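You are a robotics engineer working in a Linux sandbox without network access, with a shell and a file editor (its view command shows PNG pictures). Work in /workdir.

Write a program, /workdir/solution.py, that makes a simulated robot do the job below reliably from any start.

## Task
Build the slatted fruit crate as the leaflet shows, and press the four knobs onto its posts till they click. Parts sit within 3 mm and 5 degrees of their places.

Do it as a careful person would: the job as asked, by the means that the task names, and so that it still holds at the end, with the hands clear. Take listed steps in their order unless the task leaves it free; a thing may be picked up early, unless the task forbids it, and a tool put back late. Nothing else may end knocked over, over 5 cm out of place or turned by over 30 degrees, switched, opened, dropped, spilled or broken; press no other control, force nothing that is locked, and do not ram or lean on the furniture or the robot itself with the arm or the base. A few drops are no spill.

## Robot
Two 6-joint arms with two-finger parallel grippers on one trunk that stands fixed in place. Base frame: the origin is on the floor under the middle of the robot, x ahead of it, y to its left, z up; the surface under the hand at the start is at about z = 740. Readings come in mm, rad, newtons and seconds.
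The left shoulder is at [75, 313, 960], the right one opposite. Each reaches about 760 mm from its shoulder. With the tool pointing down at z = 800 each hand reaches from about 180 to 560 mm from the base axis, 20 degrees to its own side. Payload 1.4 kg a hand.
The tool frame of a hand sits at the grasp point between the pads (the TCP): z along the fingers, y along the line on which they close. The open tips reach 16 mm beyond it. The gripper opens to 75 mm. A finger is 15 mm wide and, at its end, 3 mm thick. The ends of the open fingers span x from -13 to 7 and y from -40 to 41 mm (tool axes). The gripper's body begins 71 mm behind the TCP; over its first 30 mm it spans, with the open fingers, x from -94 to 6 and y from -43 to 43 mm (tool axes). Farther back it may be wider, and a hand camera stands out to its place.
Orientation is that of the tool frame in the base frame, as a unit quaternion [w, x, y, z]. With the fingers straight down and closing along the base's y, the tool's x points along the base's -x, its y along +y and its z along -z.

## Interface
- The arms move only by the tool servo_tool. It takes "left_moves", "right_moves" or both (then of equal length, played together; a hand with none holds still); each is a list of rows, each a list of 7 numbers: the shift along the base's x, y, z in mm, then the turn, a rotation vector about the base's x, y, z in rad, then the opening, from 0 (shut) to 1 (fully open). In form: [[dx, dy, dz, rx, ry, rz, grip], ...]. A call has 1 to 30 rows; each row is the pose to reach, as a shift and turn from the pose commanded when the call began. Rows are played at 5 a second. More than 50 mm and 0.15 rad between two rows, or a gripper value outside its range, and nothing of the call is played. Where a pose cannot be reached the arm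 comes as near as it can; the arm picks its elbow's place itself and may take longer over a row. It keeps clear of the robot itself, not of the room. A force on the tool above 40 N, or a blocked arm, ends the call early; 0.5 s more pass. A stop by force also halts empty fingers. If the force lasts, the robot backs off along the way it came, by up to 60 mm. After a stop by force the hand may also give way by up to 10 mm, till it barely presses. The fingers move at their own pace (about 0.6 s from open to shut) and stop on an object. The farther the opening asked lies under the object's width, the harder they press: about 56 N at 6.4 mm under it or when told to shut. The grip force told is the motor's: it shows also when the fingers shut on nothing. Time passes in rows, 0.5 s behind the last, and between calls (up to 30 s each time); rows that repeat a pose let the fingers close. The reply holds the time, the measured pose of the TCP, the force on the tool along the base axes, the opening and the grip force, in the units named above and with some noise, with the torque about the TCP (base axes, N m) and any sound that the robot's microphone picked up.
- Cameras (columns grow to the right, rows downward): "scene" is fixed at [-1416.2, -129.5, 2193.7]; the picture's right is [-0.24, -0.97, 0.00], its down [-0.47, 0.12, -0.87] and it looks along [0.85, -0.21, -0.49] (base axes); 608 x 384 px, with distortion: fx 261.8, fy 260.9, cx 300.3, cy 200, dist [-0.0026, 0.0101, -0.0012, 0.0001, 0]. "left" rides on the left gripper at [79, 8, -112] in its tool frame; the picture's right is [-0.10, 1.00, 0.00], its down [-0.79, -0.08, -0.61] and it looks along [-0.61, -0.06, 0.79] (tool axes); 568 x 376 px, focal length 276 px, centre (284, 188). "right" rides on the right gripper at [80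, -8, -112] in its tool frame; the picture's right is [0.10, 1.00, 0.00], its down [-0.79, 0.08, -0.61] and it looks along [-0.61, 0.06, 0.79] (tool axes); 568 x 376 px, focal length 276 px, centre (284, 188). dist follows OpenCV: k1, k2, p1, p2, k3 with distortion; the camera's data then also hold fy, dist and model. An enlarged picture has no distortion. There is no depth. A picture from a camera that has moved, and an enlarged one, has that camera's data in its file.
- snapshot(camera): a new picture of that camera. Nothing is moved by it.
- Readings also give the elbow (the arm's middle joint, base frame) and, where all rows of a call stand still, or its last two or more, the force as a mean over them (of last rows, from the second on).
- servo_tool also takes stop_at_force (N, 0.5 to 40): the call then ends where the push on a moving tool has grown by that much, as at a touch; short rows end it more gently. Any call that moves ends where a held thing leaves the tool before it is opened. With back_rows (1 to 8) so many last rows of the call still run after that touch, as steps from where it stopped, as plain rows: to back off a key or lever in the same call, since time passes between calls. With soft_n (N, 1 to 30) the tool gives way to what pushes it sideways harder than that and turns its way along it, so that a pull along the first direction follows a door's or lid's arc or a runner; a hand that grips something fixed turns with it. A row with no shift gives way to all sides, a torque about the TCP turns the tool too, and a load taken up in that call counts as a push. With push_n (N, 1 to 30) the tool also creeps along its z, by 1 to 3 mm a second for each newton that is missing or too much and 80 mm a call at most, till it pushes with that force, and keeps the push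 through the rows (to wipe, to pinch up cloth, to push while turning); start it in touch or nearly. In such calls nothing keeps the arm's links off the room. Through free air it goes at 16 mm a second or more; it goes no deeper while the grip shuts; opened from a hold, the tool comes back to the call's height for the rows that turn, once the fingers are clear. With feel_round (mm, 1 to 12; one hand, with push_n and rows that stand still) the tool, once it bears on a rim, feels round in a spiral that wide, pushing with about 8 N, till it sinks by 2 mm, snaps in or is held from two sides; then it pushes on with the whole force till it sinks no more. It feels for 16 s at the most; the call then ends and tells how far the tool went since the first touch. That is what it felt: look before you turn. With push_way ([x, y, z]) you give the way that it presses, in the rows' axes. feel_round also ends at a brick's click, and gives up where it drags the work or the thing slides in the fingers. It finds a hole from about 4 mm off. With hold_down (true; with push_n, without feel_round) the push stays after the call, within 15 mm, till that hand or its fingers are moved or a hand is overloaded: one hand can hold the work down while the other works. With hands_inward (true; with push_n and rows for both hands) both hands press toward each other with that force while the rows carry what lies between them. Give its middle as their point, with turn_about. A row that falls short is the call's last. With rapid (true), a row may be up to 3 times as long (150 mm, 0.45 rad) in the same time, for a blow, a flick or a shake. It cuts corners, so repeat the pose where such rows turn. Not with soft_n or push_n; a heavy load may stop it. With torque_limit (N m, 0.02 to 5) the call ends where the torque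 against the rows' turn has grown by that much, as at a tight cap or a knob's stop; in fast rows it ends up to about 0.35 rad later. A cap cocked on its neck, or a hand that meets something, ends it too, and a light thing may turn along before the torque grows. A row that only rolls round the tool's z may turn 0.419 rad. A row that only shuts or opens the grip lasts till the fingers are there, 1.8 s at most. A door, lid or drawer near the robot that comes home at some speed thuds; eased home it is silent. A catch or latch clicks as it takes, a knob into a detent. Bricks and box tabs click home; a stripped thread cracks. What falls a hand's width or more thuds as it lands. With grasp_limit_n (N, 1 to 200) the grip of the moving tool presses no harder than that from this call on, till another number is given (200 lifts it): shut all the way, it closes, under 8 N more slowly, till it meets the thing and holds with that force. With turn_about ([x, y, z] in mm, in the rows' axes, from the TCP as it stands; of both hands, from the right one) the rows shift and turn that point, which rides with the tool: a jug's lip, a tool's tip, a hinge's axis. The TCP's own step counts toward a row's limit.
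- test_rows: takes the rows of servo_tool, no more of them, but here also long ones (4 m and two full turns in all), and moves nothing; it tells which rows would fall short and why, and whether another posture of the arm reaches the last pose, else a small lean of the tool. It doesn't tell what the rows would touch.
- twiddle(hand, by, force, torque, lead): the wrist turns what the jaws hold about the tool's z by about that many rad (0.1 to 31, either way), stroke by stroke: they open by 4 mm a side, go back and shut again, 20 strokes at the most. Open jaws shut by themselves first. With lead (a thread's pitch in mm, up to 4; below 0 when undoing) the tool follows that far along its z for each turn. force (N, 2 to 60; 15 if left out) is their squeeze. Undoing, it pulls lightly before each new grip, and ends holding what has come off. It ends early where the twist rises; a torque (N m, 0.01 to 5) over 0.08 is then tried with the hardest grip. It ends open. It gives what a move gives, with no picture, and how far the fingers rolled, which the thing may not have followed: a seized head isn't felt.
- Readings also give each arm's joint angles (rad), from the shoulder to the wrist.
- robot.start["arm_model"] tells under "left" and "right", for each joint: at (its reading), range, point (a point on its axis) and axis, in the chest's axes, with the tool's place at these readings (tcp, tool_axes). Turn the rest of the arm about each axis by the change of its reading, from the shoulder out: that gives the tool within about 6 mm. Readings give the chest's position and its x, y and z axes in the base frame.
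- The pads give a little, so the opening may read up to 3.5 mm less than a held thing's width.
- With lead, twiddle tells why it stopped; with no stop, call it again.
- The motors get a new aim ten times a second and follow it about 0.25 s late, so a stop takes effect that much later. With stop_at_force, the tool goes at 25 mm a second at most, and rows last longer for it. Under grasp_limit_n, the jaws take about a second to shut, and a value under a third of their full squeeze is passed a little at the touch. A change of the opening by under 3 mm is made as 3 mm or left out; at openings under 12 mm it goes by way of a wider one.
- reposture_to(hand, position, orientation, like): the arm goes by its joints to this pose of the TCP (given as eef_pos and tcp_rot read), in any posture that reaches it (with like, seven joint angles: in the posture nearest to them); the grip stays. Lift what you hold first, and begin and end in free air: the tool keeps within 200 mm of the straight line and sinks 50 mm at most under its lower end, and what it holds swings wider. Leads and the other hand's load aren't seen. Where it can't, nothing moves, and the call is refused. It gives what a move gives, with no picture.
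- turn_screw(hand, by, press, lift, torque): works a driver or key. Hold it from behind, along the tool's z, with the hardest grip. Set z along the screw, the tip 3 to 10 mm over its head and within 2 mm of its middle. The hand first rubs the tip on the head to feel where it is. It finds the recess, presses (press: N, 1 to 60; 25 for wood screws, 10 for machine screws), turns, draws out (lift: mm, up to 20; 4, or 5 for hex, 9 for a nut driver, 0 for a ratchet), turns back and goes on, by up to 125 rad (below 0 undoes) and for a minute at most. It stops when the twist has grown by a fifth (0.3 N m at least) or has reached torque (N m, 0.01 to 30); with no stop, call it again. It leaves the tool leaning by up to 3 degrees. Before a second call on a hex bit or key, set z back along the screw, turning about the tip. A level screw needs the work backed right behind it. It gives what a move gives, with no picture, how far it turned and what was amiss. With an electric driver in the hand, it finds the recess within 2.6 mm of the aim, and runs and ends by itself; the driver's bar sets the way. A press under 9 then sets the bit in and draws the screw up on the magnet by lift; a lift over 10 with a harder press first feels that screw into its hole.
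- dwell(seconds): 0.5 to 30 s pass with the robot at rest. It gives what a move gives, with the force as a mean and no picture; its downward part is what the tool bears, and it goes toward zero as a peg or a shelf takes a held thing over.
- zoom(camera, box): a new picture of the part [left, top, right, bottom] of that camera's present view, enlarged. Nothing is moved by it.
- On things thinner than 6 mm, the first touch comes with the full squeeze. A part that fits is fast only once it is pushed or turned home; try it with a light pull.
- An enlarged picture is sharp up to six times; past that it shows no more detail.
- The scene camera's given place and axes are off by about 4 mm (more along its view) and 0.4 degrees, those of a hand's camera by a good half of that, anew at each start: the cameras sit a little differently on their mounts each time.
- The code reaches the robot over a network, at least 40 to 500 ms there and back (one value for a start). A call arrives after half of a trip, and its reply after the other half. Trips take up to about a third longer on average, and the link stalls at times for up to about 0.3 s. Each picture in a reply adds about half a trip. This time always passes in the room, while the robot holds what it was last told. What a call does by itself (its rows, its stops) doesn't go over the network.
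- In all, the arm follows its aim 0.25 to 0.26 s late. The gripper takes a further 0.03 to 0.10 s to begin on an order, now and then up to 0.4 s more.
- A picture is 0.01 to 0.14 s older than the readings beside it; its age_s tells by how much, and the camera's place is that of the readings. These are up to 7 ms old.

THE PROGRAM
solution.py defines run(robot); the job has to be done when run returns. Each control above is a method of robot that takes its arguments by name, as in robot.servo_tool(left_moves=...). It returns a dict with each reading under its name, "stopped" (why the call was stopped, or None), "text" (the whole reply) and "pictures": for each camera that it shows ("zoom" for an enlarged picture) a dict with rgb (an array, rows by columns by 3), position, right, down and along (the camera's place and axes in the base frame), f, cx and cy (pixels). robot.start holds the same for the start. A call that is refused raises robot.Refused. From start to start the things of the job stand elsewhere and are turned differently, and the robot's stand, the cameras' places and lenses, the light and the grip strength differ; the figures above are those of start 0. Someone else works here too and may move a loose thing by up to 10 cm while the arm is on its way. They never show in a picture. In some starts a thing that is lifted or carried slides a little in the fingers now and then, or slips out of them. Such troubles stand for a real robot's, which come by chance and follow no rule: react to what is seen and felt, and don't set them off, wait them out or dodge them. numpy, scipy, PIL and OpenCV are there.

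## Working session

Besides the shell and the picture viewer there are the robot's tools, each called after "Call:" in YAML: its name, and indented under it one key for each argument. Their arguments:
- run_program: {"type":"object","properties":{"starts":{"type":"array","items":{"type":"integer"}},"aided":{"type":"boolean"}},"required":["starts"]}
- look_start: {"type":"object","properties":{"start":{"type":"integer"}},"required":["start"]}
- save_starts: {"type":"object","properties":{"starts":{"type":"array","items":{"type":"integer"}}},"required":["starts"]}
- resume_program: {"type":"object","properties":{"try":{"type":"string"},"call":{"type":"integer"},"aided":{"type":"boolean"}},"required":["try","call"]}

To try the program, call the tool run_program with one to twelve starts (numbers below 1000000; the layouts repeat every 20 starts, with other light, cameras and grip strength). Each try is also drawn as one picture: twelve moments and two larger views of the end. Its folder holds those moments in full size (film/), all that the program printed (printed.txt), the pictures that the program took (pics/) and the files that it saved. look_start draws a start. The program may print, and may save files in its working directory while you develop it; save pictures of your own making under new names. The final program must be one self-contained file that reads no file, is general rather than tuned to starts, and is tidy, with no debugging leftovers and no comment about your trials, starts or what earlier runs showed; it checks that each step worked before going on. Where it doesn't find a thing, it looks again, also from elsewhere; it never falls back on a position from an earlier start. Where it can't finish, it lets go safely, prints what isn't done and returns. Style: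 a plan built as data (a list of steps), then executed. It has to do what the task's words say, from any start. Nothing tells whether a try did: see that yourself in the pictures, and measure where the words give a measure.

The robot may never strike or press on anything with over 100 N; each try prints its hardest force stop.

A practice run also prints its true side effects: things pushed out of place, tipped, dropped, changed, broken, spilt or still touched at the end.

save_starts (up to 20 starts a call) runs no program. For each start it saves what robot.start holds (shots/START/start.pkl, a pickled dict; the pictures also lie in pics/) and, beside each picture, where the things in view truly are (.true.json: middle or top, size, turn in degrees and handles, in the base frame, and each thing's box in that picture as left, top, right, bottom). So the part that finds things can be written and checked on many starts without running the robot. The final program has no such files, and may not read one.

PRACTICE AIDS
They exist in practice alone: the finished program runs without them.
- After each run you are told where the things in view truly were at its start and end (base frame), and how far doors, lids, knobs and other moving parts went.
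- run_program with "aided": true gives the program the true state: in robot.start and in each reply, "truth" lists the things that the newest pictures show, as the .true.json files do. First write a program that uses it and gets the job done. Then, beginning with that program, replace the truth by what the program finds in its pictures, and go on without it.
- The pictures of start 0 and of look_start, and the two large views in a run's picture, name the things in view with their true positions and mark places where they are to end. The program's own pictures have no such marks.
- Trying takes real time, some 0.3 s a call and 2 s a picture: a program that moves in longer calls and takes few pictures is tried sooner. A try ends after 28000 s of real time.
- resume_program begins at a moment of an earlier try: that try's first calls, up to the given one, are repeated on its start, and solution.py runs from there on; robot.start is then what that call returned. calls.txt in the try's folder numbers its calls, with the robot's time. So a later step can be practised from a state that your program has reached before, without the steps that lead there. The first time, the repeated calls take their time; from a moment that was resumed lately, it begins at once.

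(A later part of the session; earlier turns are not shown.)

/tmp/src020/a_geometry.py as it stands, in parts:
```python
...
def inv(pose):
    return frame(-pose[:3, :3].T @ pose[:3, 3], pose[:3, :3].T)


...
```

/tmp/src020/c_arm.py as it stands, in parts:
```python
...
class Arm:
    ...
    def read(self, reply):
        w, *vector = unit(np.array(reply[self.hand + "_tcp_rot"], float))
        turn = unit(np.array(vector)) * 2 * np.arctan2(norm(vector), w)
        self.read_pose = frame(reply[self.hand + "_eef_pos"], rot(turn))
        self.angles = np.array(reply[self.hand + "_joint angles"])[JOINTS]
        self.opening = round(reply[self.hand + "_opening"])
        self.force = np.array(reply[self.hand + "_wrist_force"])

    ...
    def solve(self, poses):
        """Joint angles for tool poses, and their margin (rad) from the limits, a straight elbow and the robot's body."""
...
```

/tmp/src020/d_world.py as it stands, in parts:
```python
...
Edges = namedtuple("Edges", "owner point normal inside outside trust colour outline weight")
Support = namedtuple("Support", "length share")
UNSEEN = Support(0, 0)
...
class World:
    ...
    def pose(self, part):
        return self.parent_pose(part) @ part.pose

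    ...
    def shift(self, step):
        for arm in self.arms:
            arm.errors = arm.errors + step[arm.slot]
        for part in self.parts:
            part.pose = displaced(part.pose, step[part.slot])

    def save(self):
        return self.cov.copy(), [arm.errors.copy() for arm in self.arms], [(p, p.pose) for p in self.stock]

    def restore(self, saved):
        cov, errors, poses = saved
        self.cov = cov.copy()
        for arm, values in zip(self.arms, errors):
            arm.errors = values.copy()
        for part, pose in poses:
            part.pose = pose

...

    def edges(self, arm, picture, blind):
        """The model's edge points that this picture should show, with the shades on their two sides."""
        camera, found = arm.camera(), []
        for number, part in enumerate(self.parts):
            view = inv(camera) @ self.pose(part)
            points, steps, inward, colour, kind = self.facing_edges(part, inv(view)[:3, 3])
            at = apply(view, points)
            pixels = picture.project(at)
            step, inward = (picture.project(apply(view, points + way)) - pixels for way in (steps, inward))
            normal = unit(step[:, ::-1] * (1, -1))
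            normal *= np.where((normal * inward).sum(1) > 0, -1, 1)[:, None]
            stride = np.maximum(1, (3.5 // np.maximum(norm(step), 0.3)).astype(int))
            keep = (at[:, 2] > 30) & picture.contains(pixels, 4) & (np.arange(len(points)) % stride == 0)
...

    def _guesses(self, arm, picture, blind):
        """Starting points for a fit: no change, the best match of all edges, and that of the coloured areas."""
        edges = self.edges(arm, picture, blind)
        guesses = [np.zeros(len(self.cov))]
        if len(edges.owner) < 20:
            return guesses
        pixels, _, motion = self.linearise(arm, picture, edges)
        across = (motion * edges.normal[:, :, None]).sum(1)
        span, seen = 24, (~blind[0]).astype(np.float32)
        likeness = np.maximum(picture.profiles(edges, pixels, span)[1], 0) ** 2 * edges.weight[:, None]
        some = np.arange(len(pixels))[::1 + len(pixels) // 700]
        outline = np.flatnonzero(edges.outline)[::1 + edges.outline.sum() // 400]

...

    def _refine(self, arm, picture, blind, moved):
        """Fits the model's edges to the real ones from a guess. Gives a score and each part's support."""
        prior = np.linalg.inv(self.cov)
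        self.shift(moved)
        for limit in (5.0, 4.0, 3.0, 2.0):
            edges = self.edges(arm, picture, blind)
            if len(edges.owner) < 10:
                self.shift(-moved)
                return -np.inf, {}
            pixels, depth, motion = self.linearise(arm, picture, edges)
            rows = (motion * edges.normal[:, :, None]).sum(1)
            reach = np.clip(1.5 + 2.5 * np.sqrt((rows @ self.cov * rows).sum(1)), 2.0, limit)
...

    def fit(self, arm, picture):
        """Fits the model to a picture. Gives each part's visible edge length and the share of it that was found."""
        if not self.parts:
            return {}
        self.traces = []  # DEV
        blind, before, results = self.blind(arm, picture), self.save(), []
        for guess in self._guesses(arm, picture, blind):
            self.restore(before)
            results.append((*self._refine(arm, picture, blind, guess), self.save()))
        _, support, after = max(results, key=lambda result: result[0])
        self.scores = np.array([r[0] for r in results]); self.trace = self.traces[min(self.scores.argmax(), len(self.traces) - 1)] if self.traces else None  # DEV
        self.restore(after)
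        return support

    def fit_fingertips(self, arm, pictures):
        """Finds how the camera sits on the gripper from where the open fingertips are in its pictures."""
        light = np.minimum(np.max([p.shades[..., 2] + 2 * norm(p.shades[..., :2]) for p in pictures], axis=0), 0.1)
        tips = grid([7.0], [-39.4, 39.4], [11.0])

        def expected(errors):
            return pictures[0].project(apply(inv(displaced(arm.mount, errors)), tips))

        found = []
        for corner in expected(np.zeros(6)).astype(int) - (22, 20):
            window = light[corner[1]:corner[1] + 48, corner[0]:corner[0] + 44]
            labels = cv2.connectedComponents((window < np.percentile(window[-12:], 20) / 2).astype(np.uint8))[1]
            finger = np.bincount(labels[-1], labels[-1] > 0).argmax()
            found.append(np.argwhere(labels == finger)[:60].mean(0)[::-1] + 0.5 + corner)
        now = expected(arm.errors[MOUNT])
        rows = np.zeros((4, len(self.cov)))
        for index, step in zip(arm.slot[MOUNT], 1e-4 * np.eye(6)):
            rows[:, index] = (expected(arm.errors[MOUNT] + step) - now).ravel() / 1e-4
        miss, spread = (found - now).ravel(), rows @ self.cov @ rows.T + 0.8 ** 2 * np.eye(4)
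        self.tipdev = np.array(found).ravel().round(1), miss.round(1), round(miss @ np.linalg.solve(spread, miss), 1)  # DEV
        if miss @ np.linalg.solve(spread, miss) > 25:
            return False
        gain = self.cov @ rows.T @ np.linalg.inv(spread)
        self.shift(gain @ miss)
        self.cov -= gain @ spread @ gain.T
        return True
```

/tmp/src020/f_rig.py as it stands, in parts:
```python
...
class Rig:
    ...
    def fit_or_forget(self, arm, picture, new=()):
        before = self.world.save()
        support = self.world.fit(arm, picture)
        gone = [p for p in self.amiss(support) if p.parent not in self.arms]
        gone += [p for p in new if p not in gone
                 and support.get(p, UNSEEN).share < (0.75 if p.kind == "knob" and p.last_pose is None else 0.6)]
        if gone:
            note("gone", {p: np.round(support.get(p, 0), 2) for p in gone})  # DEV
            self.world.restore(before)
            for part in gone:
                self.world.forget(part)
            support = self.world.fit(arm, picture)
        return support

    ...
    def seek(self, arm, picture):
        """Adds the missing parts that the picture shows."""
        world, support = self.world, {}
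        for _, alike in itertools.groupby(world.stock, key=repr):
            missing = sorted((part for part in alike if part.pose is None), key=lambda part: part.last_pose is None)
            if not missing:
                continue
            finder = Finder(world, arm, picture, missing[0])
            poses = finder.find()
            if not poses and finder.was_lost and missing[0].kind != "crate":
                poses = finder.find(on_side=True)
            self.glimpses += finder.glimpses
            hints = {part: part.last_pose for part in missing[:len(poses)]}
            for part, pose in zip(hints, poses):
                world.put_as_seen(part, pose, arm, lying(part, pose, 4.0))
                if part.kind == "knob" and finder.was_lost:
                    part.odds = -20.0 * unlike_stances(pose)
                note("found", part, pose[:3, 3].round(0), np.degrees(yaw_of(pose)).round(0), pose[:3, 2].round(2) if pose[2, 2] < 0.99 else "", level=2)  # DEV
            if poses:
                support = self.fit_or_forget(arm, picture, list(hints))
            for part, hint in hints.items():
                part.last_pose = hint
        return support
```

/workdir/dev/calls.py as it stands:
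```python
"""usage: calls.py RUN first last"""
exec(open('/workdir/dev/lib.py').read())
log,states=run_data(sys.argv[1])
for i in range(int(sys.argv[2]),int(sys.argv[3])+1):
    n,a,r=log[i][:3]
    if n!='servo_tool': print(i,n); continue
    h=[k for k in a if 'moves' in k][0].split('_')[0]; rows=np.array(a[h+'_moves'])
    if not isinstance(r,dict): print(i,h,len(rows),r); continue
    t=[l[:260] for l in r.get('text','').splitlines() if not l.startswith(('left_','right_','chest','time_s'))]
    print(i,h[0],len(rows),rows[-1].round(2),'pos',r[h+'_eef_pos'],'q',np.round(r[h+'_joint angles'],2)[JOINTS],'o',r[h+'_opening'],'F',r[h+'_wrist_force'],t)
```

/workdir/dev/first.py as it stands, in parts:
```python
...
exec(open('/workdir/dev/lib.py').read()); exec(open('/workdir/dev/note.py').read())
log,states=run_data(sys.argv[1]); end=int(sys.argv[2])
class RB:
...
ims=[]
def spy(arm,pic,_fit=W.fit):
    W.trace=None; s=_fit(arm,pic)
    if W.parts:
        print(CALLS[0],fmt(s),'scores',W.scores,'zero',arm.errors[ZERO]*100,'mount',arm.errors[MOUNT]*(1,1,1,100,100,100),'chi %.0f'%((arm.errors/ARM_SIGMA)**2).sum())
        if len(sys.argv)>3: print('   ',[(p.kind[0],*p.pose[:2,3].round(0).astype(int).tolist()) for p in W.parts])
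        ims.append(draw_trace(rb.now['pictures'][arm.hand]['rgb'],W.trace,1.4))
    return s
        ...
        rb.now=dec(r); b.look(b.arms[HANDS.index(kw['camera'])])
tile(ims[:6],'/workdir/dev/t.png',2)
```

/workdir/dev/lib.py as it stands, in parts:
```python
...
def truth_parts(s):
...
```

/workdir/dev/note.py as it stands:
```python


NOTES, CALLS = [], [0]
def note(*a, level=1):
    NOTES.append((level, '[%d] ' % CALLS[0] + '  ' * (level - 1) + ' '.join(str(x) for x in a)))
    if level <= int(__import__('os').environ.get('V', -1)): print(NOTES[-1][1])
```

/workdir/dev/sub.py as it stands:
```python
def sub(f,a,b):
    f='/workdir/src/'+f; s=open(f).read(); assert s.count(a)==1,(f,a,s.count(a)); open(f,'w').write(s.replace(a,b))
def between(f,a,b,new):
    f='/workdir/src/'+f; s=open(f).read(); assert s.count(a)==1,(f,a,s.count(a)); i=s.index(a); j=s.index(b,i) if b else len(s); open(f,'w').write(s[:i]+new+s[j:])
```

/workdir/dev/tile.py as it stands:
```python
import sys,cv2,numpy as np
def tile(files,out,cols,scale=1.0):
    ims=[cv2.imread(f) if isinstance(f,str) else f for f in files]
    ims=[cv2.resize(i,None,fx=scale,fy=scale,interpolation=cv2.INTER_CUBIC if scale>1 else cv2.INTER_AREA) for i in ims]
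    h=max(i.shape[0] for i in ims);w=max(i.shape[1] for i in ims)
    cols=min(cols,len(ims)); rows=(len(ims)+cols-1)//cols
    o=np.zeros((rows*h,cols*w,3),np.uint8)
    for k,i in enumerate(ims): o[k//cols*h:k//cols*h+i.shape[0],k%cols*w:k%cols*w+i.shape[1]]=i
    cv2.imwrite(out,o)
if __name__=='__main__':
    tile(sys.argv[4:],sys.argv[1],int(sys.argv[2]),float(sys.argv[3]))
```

```bash
cd /workdir; export OMP_NUM_THREADS=1 OPENBLAS_NUM_THREADS=1; sed -n 88,106p runs/020_start603/notes.txt | cut -c1-200; python3 dev/calls.py 020_start603 116 124; sed -n 1345,1366p runs/020_start603/notes.txt | cut -c1-200; python3 dev/calls.py 020_start603 1499 1504; cat dev/edges.json
```

```text
[100]   look l [-0.9  0.3 -0.3] c81 l90 s94 s99 s100 s100 s90
[100] set down short plain slat [550. 110. 749.] -75.0
[104]   look l [ 0.2 -1.8  1.7] c97 l45 l85 s86 s100 s100 s100
[108]   look l [ 0.1 -0.6  0.8] c94 l45 l92 s100 s100 s99 s100
[108] crate place [ 376.   -140.      0.69] cost 1.55 [long red slat]
[108] take right long red slat [ 216. -289.  749.] hold [102.   0.  10.] 0.0
[112]   odds [231. -70. 752.] [ 0. -0.  1.] 40
[112]   look r [-1.6 -0.9 -1.2] c96 l100 s100 s96 k100
[114]   look r [-0.1 -0.8 -0.8] c89 l100 s97 s97
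[116]   look r [ 0.9 -1.   0.4] c73 l100
[116]   at long red slat [-0.4  0.8 -0.8] [ 0.4 -0.4 -0.3]
[119]   look r [-0.7 -0.1 -1.6] c90 l99 s100 s98
[119] set down long red slat [ 260. -380.  749.] -75.0
[121] short of the goal [-57.16  75.27 -10.1    0.33   0.23  -0.21]
[122] FAIL bring the floor within reach: the arm could not follow its way
[123] set down long red slat [ 250. -360.  749.] 90.0
[124] stopped: stopped in row 5 (right hand): the held thing left the tool; the commanded pose is now the measured one []
[124] lost at [ 221. -316.  879.]
[124] FAIL bring the floor within reach: the long red slat slipped out of the fingers
116 snapshot
117 r 3 [0. 0. 0. 0. 0. 0. 0.] pos [227.6, -196.9, 760.8] q [ 0.72  0.31  2.5   0.37  1.6  -0.7 ] o 23.2 F [-0.7, -1.4, 2.6] ["right joints allow a turn about the tool's z of: [2.967, -0.349]", 'head pan, tilt: [-0.141, 1.079]']
118 r 4 [-0.19 -0.15 31.93 -0.    0.   -0.    0.  ] pos [229.0, -196.3, 792.8] q [ 0.72  0.18  2.47  0.52  1.6  -0.7 ] o 23.2 F [-2.3, -1.8, -0.6] ["right joints allow a turn about the tool's z of: [2.967, -0.349]", 'head pan, tilt: [-0.141, 1.079]']
119 snapshot
120 r 4 [-0.73 -0.63 80.06 -0.    0.   -0.    0.  ] pos [227.9, -196.2, 873.0] q [ 0.72 -0.04  2.31  0.9   1.6  -0.7 ] o 23.2 F [0.2, -0.2, -2.5] ["right joints allow a turn about the tool's z of: [2.967, -1.396]", 'head pan, tilt: [-0.141, 1.079]']
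121 r 23 [  48.17 -279.81   -3.64   -0.05   -0.07   -2.74    0.  ] pos [332.7, -551.7, 877.3] q [-0.75  0.26  1.95  0.55  1.65  0.34] o 33.3 F [9.6, -20.4, 2.2] ["right joints allow a turn about the tool's z of: [1.396, -2.793]", 'head pan, tilt: [-0.141, 1.079]']
122 r 22 [-104.41  354.94   -4.2    -0.17    0.55    2.48    0.  ] pos [214.5, -132.5, 871.3] q [1.07 0.4  1.95 1.14 1.95 0.14] o 27.3 F [10.1, 1.0, 12.0] ["right hand out of reach, approached as far as the arm can: row 21 (row 21: the arm would meet the robot's body; short by 3.0 mm and 0.035 rad)", "right joints allow a turn about the tool's z of: [2.094, -0.698]", 'the right upper arm leant on something, up to 21 N', 'head pan, tilt: [-0.141, 1.079]']
123 r 4 [-0.05 -0.1  51.93 -0.    0.    0.    0.  ] pos [189.7, -103.5, 902.3] q [1.08 0.33 1.85 1.24 1.74 0.15] o 25.2 F [0.3, 6.1, -3.9] ["right joints allow a turn about the tool's z of: [2.094, -2.094]", 'the right upper arm leant on something, up to 19 N', 'head pan, tilt: [-0.141, 1.079]']
124 r 7 [  56.43 -166.47  -81.05    0.27    0.15    0.6     0.  ] pos [234.9, -226.6, 871.8] q [ 0.71  0.09  2.26  0.99  1.75 -0.7 ] o 0.0 F [1.4, 0.3, 1.9] ["right joints allow a turn about the tool's z of: [2.967, -1.396]", 'the right upper arm leant on something, up to 11 N', 'head pan, tilt: [-0.141, 1.079]', 'stopped in row 5 (right hand): the held thing left the tool; the commanded pose is now the measured one']
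[1494]   press [ 0.5  0.4 -2.2] [-2.2 -1.4  4.5]
[1494] pressed True [-2.2 -1.4  4.5] [-0.9 -0.6 -2.4]
[1498]   look r [-0.   0.2  0.1] c87 l89 l98 l97 l85 s100 s88 k92
[1498] seated knob [ 0.1 -0.2 -1. ] [ 0.1 -0.2 -0. ] [74.05  0.92]
[1498] take left knob [193. -68. 752.] hold [4. 0. 8.] -0.45
[1501] short of the goal [  7.72 -29.63 -34.38   0.01   0.01   0.  ]
[1502] FAIL four knobs: the arm could not follow its way
[1504] crate place [448.     0.     0.48] cost 1.26 []
[1504] pull left [-115.   80.  143.] to [448.   0.] 27.0
[1506]   look l [-1.2 -1.  -0.7] c89 l98 l99 l98 s99 s96 k96 k98
[1508]   look l [-0.2  0.1  0.2] c89 l97 l99 l100 s91 s94 k85 k97
[1510]   look l [0.7 0.9 0. ] c86 l95 l93 l100 l97 s96 s92 k81 k97
[1510]   at crate [-0.9 -1.6  0.4] [-0.2  0.1  0. ]
[1515]   look l [-0.1 -1.5 -1.2] c88 l97 l98 l98 s97 s93 k98
[1515] crate place [444.12  10.17   0.59] cost 0.00 []
[1515] take right knob [193. -68. 752.] hold [3. 0. 8.] -0.25
[1519]   look r [ 0.8 -0.6 -1.5] k82
[1523] amiss {knob: array([62.68,  0.36])}
[1523] gone {knob: array([64.22,  0.35])}
[1523]   look r [-0.2  0.1  0.5] 
[1523] FAIL four knobs: the knob is no longer where it was
[1527]   found knob [194. -68. 752.] -9.0 
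1499 r 13 [-166.41 -271.89   57.58    0.01    0.05   -1.09    0.48] pos [223.0, -401.8, 980.7] q [-0.54 -0.21  2.    1.27  1.61  0.08] o 35.7 F [2.2, -1.6, 1.7] ["right joints allow a turn about the tool's z of: [2.094, -2.269]", 'head pan, tilt: [-0.141, 1.079]']
1500 l 19 [ -55.09 -429.42 -107.64   -0.04    0.58   -1.      0.51] pos [181.7, -33.0, 871.4] q [1.03 0.87 1.19 1.46 1.31 0.62] o 38.9 F [-4.2, 6.7, -0.2] ["left joints allow a turn about the tool's z of: [2.793, -1.396]", 'head pan, tilt: [-0.141, 1.079]']
1501 l 2 [  7.89 -30.24 -33.78   0.01   0.01   0.     0.51] pos [181.9, -33.3, 871.6] q [1.03 0.87 1.19 1.47 1.31 0.62] o 38.9 F [-1.7, 3.6, 1.2] ["left hand out of reach, approached as far as the arm can: row 1 (row 1: the arm would meet the robot's body; short by 23.0 mm and 0.017 rad)", "left joints allow a turn about the tool's z of: [2.793, -1.396]", 'head pan, tilt: [-0.141, 1.079]']
1502 l 1 [-0.18  0.3  -0.22 -0.   -0.    0.    0.51] pos [181.9, -33.3, 871.6] q [1.03 0.87 1.19 1.47 1.31 0.62] o 38.9 F [-2.1, 4.1, 0.0] ["left joints allow a turn about the tool's z of: [2.793, -1.396]", 'head pan, tilt: [-0.141, 1.079]']
1503 l 3 [0.   0.   0.   0.   0.   0.   0.52] pos [181.9, -33.3, 871.6] q [1.03 0.87 1.19 1.47 1.31 0.62] o 38.9 F [-1.9, 2.8, 0.1] ["left joints allow a turn about the tool's z of: [2.793, -1.396]", 'head pan, tilt: [-0.141, 1.079]']
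1504 l 1 [ 0.   -0.04 12.36 -0.    0.    0.    0.52] pos [181.9, -32.0, 882.3] q [1.03 0.86 1.17 1.5  1.31 0.62] o 38.9 F [-0.8, 0.6, -1.1] ["left joints allow a turn about the tool's z of: [0.698, -1.396]", 'head pan, tilt: [-0.141, 1.079]']
{"0": [252.0, 710.836234386682, -529.163765613318], "1": [294.0, 556.5768117492224, -683.4231882507776], "2": [251.55012900699006, 523.6049245533461, -716.3950754466539], "3": [162.81125945762835, 472.3162176115728, -767.6837823884272], "4": [294.0, 651.3841125326846, -588.6158874673154], "5": [297.0, 528.0056331364182, -711.9943668635818], "6": [292.0, 653.3980077153437, -586.6019922846563], "7": [254.0, 497.6063856356812, -742.3936143643189], "8": [262.0, 720.7183792671515, -519.2816207328485], "9": [306.0, 516.8665074106382, -723.1334925893618], "10": [302.0, 570.7138326293131, -699.3947612571039], "11": [255.0, 578.8103413652964, -661.1896586347036], "12": [309.0, 625.5340045566278, -614.4659954433722], "13": [302.0, 419.7827879922079, -820.2172120077921], "14": [304.0, 492.18002391500664, -747.8199760849934], "15": [238.0, 483.7907820958319, -756.2092179041681], "16": [262.0, 439.00492294873663, -800.9950770512634], "17": [296.0, 699.4823552216635, -540.5176447783365], "18": [253.25445625803002, 462.29198714920426, -777.7080128507957], "19": [304.0, 540.8923048454133, -707.6700829866222]}
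```

```bash
cd /workdir; export OMP_NUM_THREADS=1 OPENBLAS_NUM_THREADS=1; cat > /tmp/p.py <<'EOF'
exec(open('/workdir/dev/sub.py').read())
# A: fit only the new parts again; freeze the fingertips
sub('d_world.py','''Support = namedtuple("Support", "length share")''','''Sight = namedtuple("Sight", "arm picture blind parts")
Support = namedtuple("Support", "length share")''')
sub('d_world.py','''    def edges(self, arm, picture, blind):
        """The model's edge points that this picture should show, with the shades on their two sides."""
        camera, found = arm.camera(), []
        for number, part in enumerate(self.parts):
            view''','''    def edges(self, sight):
        """The parts' edge points that a picture should show, with the shades on their two sides."""
        arm, picture, blind, parts = sight
        camera, found = arm.camera(), []
        for part in parts:
            number, view''')
sub('d_world.py','''number, view = inv(camera) @ self.pose(part)''','''number, view = self.parts.index(part), inv(camera) @ self.pose(part)''')
sub('d_world.py','''    def _guesses(self, arm, picture, blind):
        """Starting points for a fit: no change, the best match of all edges, and that of the coloured areas."""
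        edges = self.edges(arm, picture, blind)
        guesses = [np.zeros(len(self.cov))]
''','''    def _guesses(self, sight):
        """Starting points for a fit: no change, the best match of all edges, and that of the coloured areas."""
        arm, picture, blind, _ = sight
        edges, guesses = self.edges(sight), [np.zeros(len(self.cov))]
''')
sub('d_world.py','''    def _refine(self, arm, picture, blind, moved):
        """Fits the model's edges to the real ones from a guess. Gives a score and each part's support."""
        prior = np.linalg.inv(self.cov)
''','''    def _refine(self, sight, moved):
        """Fits the model's edges to the real ones from a guess. Gives a score and each part's support."""
        arm, picture, prior = sight.arm, sight.picture, np.linalg.inv(self.cov)
''')
sub('d_world.py','''            edges = self.edges(arm, picture, blind)
            if len(edges.owner) < 10:''','''            edges = self.edges(sight)
            if len(edges.owner) < 10:''')
between('d_world.py','''    def fit(self, arm, picture):''','''        _, support, after''','''    def fit(self, arm, picture, only=()):
        """Fits the model to a picture. Gives each part's visible edge length and the share of it that was found.

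        A picture that has been used before must count only for the parts that were found since.
        """
        parts = [part for part in self.parts if not only or part in only or part.parent in only]
        if not parts:
            return {}
        self.traces = []  # DEV
        sight, before, results = Sight(arm, picture, self.blind(arm, picture), parts), self.save(), []
        for guess in self._guesses(sight):
            self.restore(before)
            results.append((*self._refine(sight, guess), self.save()))
''')
sub('d_world.py','''        """Finds how the camera sits on the gripper from where the open fingertips are in its pictures."""''',
'''        """Finds how the camera sits on the gripper from where the open fingertips are in its pictures.

        Later fits are left no freedom to move the fingertips from there.
        """''')
sub('d_world.py','''        miss, spread = (found - now).ravel(), rows @ self.cov @ rows.T + 0.8 ** 2 * np.eye(4)
''','''        miss, shared = (found - now).ravel(), rows @ self.cov
        spread, firm = (shared @ rows.T + noise ** 2 * np.eye(4) for noise in (0.8, 0.05))
''')
sub('d_world.py','''        gain = self.cov @ rows.T @ np.linalg.inv(spread)
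        self.shift(gain @ miss)
        self.cov -= gain @ spread @ gain.T
''','''        self.shift(shared.T @ np.linalg.solve(spread, miss))
        self.cov -= shared.T @ np.linalg.solve(firm, shared)
''')
sub('f_rig.py','''        before = self.world.save()
        support = self.world.fit(arm, picture)
        gone''','''        before = self.world.save()
        support = self.world.fit(arm, picture, new)
        gone''')
sub('f_rig.py','''            support = self.world.fit(arm, picture)
        return support''','''            support = self.world.fit(arm, picture, new)
        return support''')
sub('f_rig.py','''                support = self.fit_or_forget(arm, picture, list(hints))''','''                support.update(self.fit_or_forget(arm, picture, list(hints)))''')
EOF
python3 /tmp/p.py; sed -i 's/def spy(arm,pic,_fit=W.fit):/def spy(arm,pic,only=(),_fit=W.fit):/; s/s=_fit(arm,pic)/s=_fit(arm,pic,only)/' dev/first.py; python3 dev/first.py 020_start614 46 | cut -c1-250
```

```text
20 l100 scores [15.77 15.79] zero [-0.    0.24  0.27  3.41 -0.76  0.37] mount [ 1.33  0.11  0.32  0.05  0.1  -0.12] chi 2
20 l99 scores [26.76 26.76] zero [-0.    0.45  0.48  4.96 -1.85  0.78] mount [ 1.3   0.08  0.3   0.03  0.13 -0.12] chi 3
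20 l96 scores [21.31 21.31] zero [-0.    0.49  0.51  4.95 -1.72  0.78] mount [ 1.3   0.09  0.3   0.04  0.13 -0.12] chi 3
20 k100 k100 k57 k50 scores [6.33] zero [-0.    0.43  0.46  4.93 -1.94  1.24] mount [ 1.3   0.09  0.31  0.04  0.12 -0.12] chi 4
20 k100 k100 scores [6.74] zero [-0.    0.45  0.47  4.92 -1.9   0.78] mount [ 1.3   0.08  0.3   0.03  0.13 -0.12] chi 3
22 l98 l99 l96 k100 scores [48.98 48.98] zero [-0.    0.77  0.29  4.67 -2.29  3.48] mount [ 1.28  0.11  0.29  0.05  0.14 -0.12] chi 5
22 c12 scores [-25.56 -24.95 -26.07] zero [-0.    0.76  0.29  4.68 -2.27  3.5 ] mount [ 1.28  0.11  0.29  0.05  0.14 -0.12] chi 5
22  scores [-25.56 -24.95 -26.07] zero [-0.    0.77  0.29  4.67 -2.29  3.48] mount [ 1.28  0.11  0.29  0.05  0.14 -0.12] chi 5
22 l98 scores [15.4  15.41] zero [ 0.    0.9   0.2   4.64 -2.49  3.39] mount [ 1.25  0.1   0.27  0.04  0.16 -0.12] chi 5
22 l99 scores [17.2  17.21] zero [ 0.    0.93  0.11  4.81 -2.45  3.52] mount [ 1.25  0.11  0.27  0.05  0.17 -0.12] chi 5
22 l100 scores [7.45 7.46] zero [ 0.    0.93  0.12  4.79 -2.45  3.52] mount [ 1.25  0.11  0.27  0.05  0.17 -0.12] chi 5
22 k100 k38 scores [2.8] zero [ 0.    0.94  0.11  4.8  -2.46  3.52] mount [ 1.25  0.11  0.27  0.05  0.17 -0.12] chi 5
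22 k100 scores [3.58 3.58] zero [ 0.    0.94  0.11  4.8  -2.45  3.52] mount [ 1.25  0.11  0.27  0.05  0.17 -0.12] chi 5
24 l99 l98 l100 l100 l93 l100 scores [115.61 115.7 ] zero [ 0.    1.02 -0.03  4.88 -2.77  4.1 ] mount [ 1.13  0.12  0.2   0.06  0.26 -0.11] chi 7
24 k30 scores [-1.33 -1.33] zero [ 0.    1.02 -0.03  4.88 -2.77  4.1 ] mount [ 1.13  0.12  0.2   0.06  0.26 -0.11] chi 7
24  scores [-1.33 -1.33] zero [ 0.    1.02 -0.03  4.88 -2.77  4.1 ] mount [ 1.13  0.12  0.2   0.06  0.26 -0.11] chi 7
26 l100 l100 l98 l100 k100 k100 scores [61.85] zero [ 0.    1.13 -0.01  4.63 -2.62  4.32] mount [ 0.99  0.11  0.12  0.05  0.38 -0.11] chi 7
26 k31 scores [-1.03] zero [ 0.    1.13 -0.01  4.63 -2.62  4.32] mount [ 0.99  0.11  0.12  0.05  0.38 -0.11] chi 7
26  scores [-1.03] zero [ 0.    1.13 -0.01  4.63 -2.62  4.32] mount [ 0.99  0.11  0.12  0.05  0.38 -0.11] chi 7
28 l100 l99 l94 l63 l99 scores [75.85 75.84] zero [ 0.    1.   -0.01  4.83 -2.54  4.17] mount [ 0.87  0.13  0.05  0.06  0.48 -0.11] chi 7
30 l96 l100 l100 l90 l99 scores [102.33 102.56] zero [ 0.    0.82  0.22  4.98 -2.83  4.21] mount [ 1.06 -0.    0.18 -0.02  0.32 -0.15] chi 7
30 c10 scores [-25.58 -25.83] zero [ 0.    0.85  0.2   4.99 -2.84  4.2 ] mount [ 1.06  0.    0.18 -0.01  0.31 -0.15] chi 7
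30  scores [-25.58 -25.83] zero [ 0.    0.82  0.22  4.98 -2.83  4.21] mount [ 1.06 -0.    0.18 -0.02  0.32 -0.15] chi 7
30 k33 scores [-1.03] zero [ 0.    0.82  0.22  4.98 -2.83  4.21] mount [ 1.06 -0.    0.18 -0.01  0.32 -0.15] chi 7
30  scores [-1.03] zero [ 0.    0.82  0.22  4.98 -2.83  4.21] mount [ 1.06 -0.    0.18 -0.02  0.32 -0.15] chi 7
33 l75 l43 l55 l54 l100 l86 k100 scores [-7.2 18.6] zero [-1.03 -0.58  0.75  2.24  0.54 -3.59] mount [-0.18 -0.05  6.53  0.15 -0.01 -0.19] chi 85
33 l75 l44 l55 l54 l100 l86 k100 scores [-7.26 18.68] zero [-1.01 -0.58  0.72  2.34  0.54 -3.55] mount [-0.18 -0.05  6.52  0.15 -0.   -0.19] chi 81
33 l75 l55 l54 l100 l86 k100 scores [-8.68 15.8 ] zero [-1.01 -0.57  0.71  2.36  0.53 -3.55] mount [-0.19 -0.05  6.52  0.15 -0.   -0.19] chi 79
33 k48 scores [-0.69 -0.61] zero [-1.01 -0.58  0.71  2.36  0.53 -3.55] mount [-0.19 -0.05  6.52  0.15 -0.   -0.19] chi 79
33  scores [-0.69 -0.61] zero [-1.01 -0.57  0.71  2.36  0.53 -3.55] mount [-0.19 -0.05  6.52  0.15 -0.   -0.19] chi 79
35 k100 k100 scores [6.71 6.71] zero [-1.38 -0.05  0.29  1.99  0.56 -4.  ] mount [-0.27  0.01  6.48  0.18  0.06 -0.17] chi 117
35 c83 scores [27.58 27.72 27.74] zero [-1.12  0.05  0.36  2.19  0.47 -3.67] mount [-0.26 -0.    6.48  0.18  0.06 -0.18] chi 88
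35 s94 s97 scores [21.71 21.67] zero [-1.14  0.03  0.32  2.25  0.5  -3.68] mount [-0.25 -0.    6.49  0.18  0.05 -0.18] chi 89
35 k100 scores [3.15] zero [-1.14  0.04  0.32  2.26  0.5  -3.69] mount [-0.25 -0.    6.49  0.18  0.05 -0.18] chi 89
37 s93 s93 k100 scores [45.84] zero [-1.12  0.27  0.1   2.22  0.48 -3.66] mount [-0.38  0.01  6.42  0.19  0.15 -0.17] chi 106
39 c100 l79 l43 l64 l97 l86 s100 k100 scores [36.] zero [-0.84 -0.17  0.53  1.84  0.63 -3.31] mount [-0.45  0.14  6.39  0.26  0.2  -0.13] chi 115
39 s70 scores [4.42] zero [-0.83 -0.16  0.52  1.83  0.63 -3.3 ] mount [-0.45  0.14  6.39  0.26  0.2  -0.13] chi 116
41 s100 s100 s99 k100 scores [73.94 73.95] zero [-1.15 -0.27  0.5   1.96  0.48 -3.78] mount [-0.79 -0.04  6.17  0.16  0.49 -0.19] chi 123
41 s98 s67 s100 scores [36.63] zero [-1.02 -0.17  0.43  1.99  0.61 -3.6 ] mount [-0.73  0.08  6.22  0.23  0.43 -0.15] chi 127
43 c50 s99 s99 s95 s98 s87 s87 k100 scores [75.94 75.96] zero [-0.89 -0.16  0.3   2.19  0.44 -3.47] mount [-0.81  0.09  6.18  0.23  0.49 -0.15] chi 137
46 l99 scores [9.   8.99] zero [-0.02  0.89  0.29  4.88 -2.86  4.17] mount [ 1.01 -0.22  0.17 -0.14  0.35 -0.22] chi 8
46 l98 scores [22.32 22.15] zero [-0.02  0.84  0.33  4.91 -2.81  4.15] mount [ 1.   -0.22  0.17 -0.14  0.35 -0.22] chi 8
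```

```bash
cd /workdir; export OMP_NUM_THREADS=1 OPENBLAS_NUM_THREADS=1; sed -i "s/'zero',arm.errors/'stand',arm.errors[STAND],'zero',arm.errors/; s/tile(ims\[:6\]/tile(ims[-int(os.environ.get('N',6)):][:6]/; s/^log,states=run_data/import os; log,states=run_data/" dev/first.py; N=14 python3 dev/first.py 020_start614 43 v | cut -c1-250 | tail -30; python3 - <<'EOF'
exec(open('/workdir/dev/lib.py').read())
print([(t[0][0],*t[2][:2,3].round(0).astype(int).tolist()) for t in truth_parts(614)])
EOF
```

```text
33 l75 l43 l55 l54 l100 l86 k100 scores [-7.2 18.6] stand [-8.64  0.36 -0.9 ] zero [-1.03 -0.58  0.75  2.24  0.54 -3.59] mount [-0.18 -0.05  6.53  0.15 -0.01 -0.19] chi 85
    [('l', 459, -215), ('l', 469, -653), ('l', 506, -329), ('l', 452, -465), ('l', 508, -283), ('l', 477, -386), ('k', 342, -141), ('k', 340, 300), ('k', 372, -20)]
33 l75 l44 l55 l54 l100 l86 k100 scores [-7.26 18.68] stand [-8.42  0.36 -0.8 ] zero [-1.01 -0.58  0.72  2.34  0.54 -3.55] mount [-0.18 -0.05  6.52  0.15 -0.   -0.19] chi 81
    [('l', 459, -215), ('l', 469, -653), ('l', 506, -329), ('l', 452, -465), ('l', 508, -283), ('l', 477, -386), ('k', 342, -141), ('k', 340, 300), ('k', 372, -20)]
33 l75 l55 l54 l100 l86 k100 scores [-8.68 15.8 ] stand [-8.29  0.35 -0.79] zero [-1.01 -0.57  0.71  2.36  0.53 -3.55] mount [-0.19 -0.05  6.52  0.15 -0.   -0.19] chi 79
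    [('l', 459, -215), ('l', 506, -329), ('l', 452, -465), ('l', 508, -283), ('l', 477, -386), ('k', 342, -141), ('k', 340, 300), ('k', 372, -20)]
33 k48 scores [-0.69 -0.61] stand [-8.3   0.35 -0.78] zero [-1.01 -0.58  0.71  2.36  0.53 -3.55] mount [-0.19 -0.05  6.52  0.15 -0.   -0.19] chi 79
    [('l', 459, -215), ('l', 506, -329), ('l', 452, -465), ('l', 508, -283), ('l', 477, -386), ('k', 342, -141), ('k', 340, 300), ('k', 372, -20), ('k', 432, 44)]
33  scores [-0.69 -0.61] stand [-8.29  0.35 -0.79] zero [-1.01 -0.57  0.71  2.36  0.53 -3.55] mount [-0.19 -0.05  6.52  0.15 -0.   -0.19] chi 79
    [('l', 459, -215), ('l', 506, -329), ('l', 452, -465), ('l', 508, -283), ('l', 477, -386), ('k', 342, -141), ('k', 340, 300), ('k', 372, -20)]
35 k100 k100 scores [6.71 6.71] stand [-10.32   0.39  -0.03] zero [-1.38 -0.05  0.29  1.99  0.56 -4.  ] mount [-0.27  0.01  6.48  0.18  0.06 -0.17] chi 117
    [('l', 459, -215), ('l', 507, -329), ('l', 452, -466), ('l', 508, -283), ('l', 477, -386), ('k', 342, -142), ('k', 340, 299), ('k', 373, -21)]
35 c83 scores [27.58 27.72 27.74] stand [-8.83  0.53 -0.13] zero [-1.12  0.05  0.36  2.19  0.47 -3.67] mount [-0.26 -0.    6.48  0.18  0.06 -0.18] chi 88
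    [('c', 548, -42), ('l', 459, -216), ('l', 507, -329), ('l', 452, -466), ('l', 508, -283), ('l', 477, -386), ('k', 342, -142), ('k', 339, 298), ('k', 372, -21)]
35 s94 s97 scores [21.71 21.67] stand [-8.88  0.54 -0.01] zero [-1.14  0.03  0.32  2.25  0.5  -3.68] mount [-0.25 -0.    6.49  0.18  0.05 -0.18] chi 89
    [('c', 548, -42), ('l', 459, -216), ('l', 507, -329), ('l', 452, -466), ('l', 508, -283), ('l', 477, -386), ('s', 478, 303), ('s', 459, 240), ('k', 342, -142), ('k', 339, 298), ('k', 372, -21)]
35 k100 scores [3.15] stand [-8.88  0.54  0.01] zero [-1.14  0.04  0.32  2.26  0.5  -3.69] mount [-0.25 -0.    6.49  0.18  0.05 -0.18] chi 89
    [('c', 548, -42), ('l', 459, -216), ('l', 507, -329), ('l', 452, -466), ('l', 508, -283), ('l', 477, -386), ('s', 478, 303), ('s', 459, 240), ('k', 342, -142), ('k', 339, 298), ('k', 372, -21), ('k', 389, 143)]
37 s93 s93 k100 scores [45.84] stand [-9.76  0.76  0.44] zero [-1.12  0.27  0.1   2.22  0.48 -3.66] mount [-0.38  0.01  6.42  0.19  0.15 -0.17] chi 106
    [('c', 548, -42), ('l', 459, -216), ('l', 507, -330), ('l', 452, -466), ('l', 508, -283), ('l', 477, -387), ('s', 478, 303), ('s', 459, 240), ('k', 342, -142), ('k', 339, 298), ('k', 372, -21), ('k', 388, 143)]
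39 c100 l79 l43 l64 l97 l86 s100 k100 scores [36.] stand [-10.15   1.06  -0.12] zero [-0.84 -0.17  0.53  1.84  0.63 -3.31] mount [-0.45  0.14  6.39  0.26  0.2  -0.13] chi 115
    [('c', 548, -43), ('l', 459, -216), ('l', 507, -330), ('l', 453, -466), ('l', 508, -283), ('l', 477, -387), ('s', 477, 302), ('s', 459, 239), ('k', 342, -143), ('k', 339, 297), ('k', 372, -22), ('k', 388, 143)]
39 s70 scores [4.42] stand [-10.21   1.07  -0.08] zero [-0.83 -0.16  0.52  1.83  0.63 -3.3 ] mount [-0.45  0.14  6.39  0.26  0.2  -0.13] chi 116
    [('c', 548, -43), ('l', 459, -216), ('l', 507, -330), ('l', 453, -466), ('l', 508, -283), ('l', 477, -387), ('s', 477, 302), ('s', 459, 239), ('s', 527, 184), ('k', 342, -143), ('k', 339, 297), ('k', 372, -22), ('k', 388, 143)]
41 s100 s100 s99 k100 scores [73.94 73.95] stand [-10.43   1.    -0.37] zero [-1.15 -0.27  0.5   1.96  0.48 -3.78] mount [-0.79 -0.04  6.17  0.16  0.49 -0.19] chi 123
    [('c', 548, -43), ('l', 459, -216), ('l', 507, -330), ('l', 453, -466), ('l', 508, -283), ('l', 477, -387), ('s', 477, 302), ('s', 459, 240), ('s', 528, 184), ('k', 342, -143), ('k', 339, 298), ('k', 372, -21), ('k', 388, 143)]
41 s98 s67 s100 scores [36.63] stand [-10.67   1.05  -0.31] zero [-1.02 -0.17  0.43  1.99  0.61 -3.6 ] mount [-0.73  0.08  6.22  0.23  0.43 -0.15] chi 127
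    [('c', 548, -43), ('l', 459, -216), ('l', 507, -330), ('l', 453, -466), ('l', 508, -283), ('l', 477, -387), ('s', 477, 302), ('s', 459, 239), ('s', 528, 184), ('s', 581, 434), ('s', 538, 141), ('s', 539, 86), ('k', 342, -143), ('k', 339, 297), ('
43 c50 s99 s99 s95 s98 s87 s87 k100 scores [75.94 75.96] stand [-11.12   1.1   -0.62] zero [-0.89 -0.16  0.3   2.19  0.44 -3.47] mount [-0.81  0.09  6.18  0.23  0.49 -0.15] chi 137
    [('c', 548, -43), ('l', 459, -216), ('l', 507, -330), ('l', 453, -466), ('l', 508, -284), ('l', 477, -387), ('s', 477, 302), ('s', 459, 239), ('s', 528, 184), ('s', 581, 435), ('s', 538, 140), ('s', 538, 86), ('k', 342, -143), ('k', 339, 297), ('
[('c', 563, -49), ('s', 555, 80), ('s', 555, 134), ('l', 490, -391), ('l', 521, -288), ('s', 546, 178), ('s', 477, 233), ('l', 520, -334), ('l', 465, -469), ('s', 496, 296), ('s', 601, 427), ('l', 479, -656), ('l', 473, -220), ('k', 357, -147), ('k', 406, 137), ('k', 388, -26)]
```

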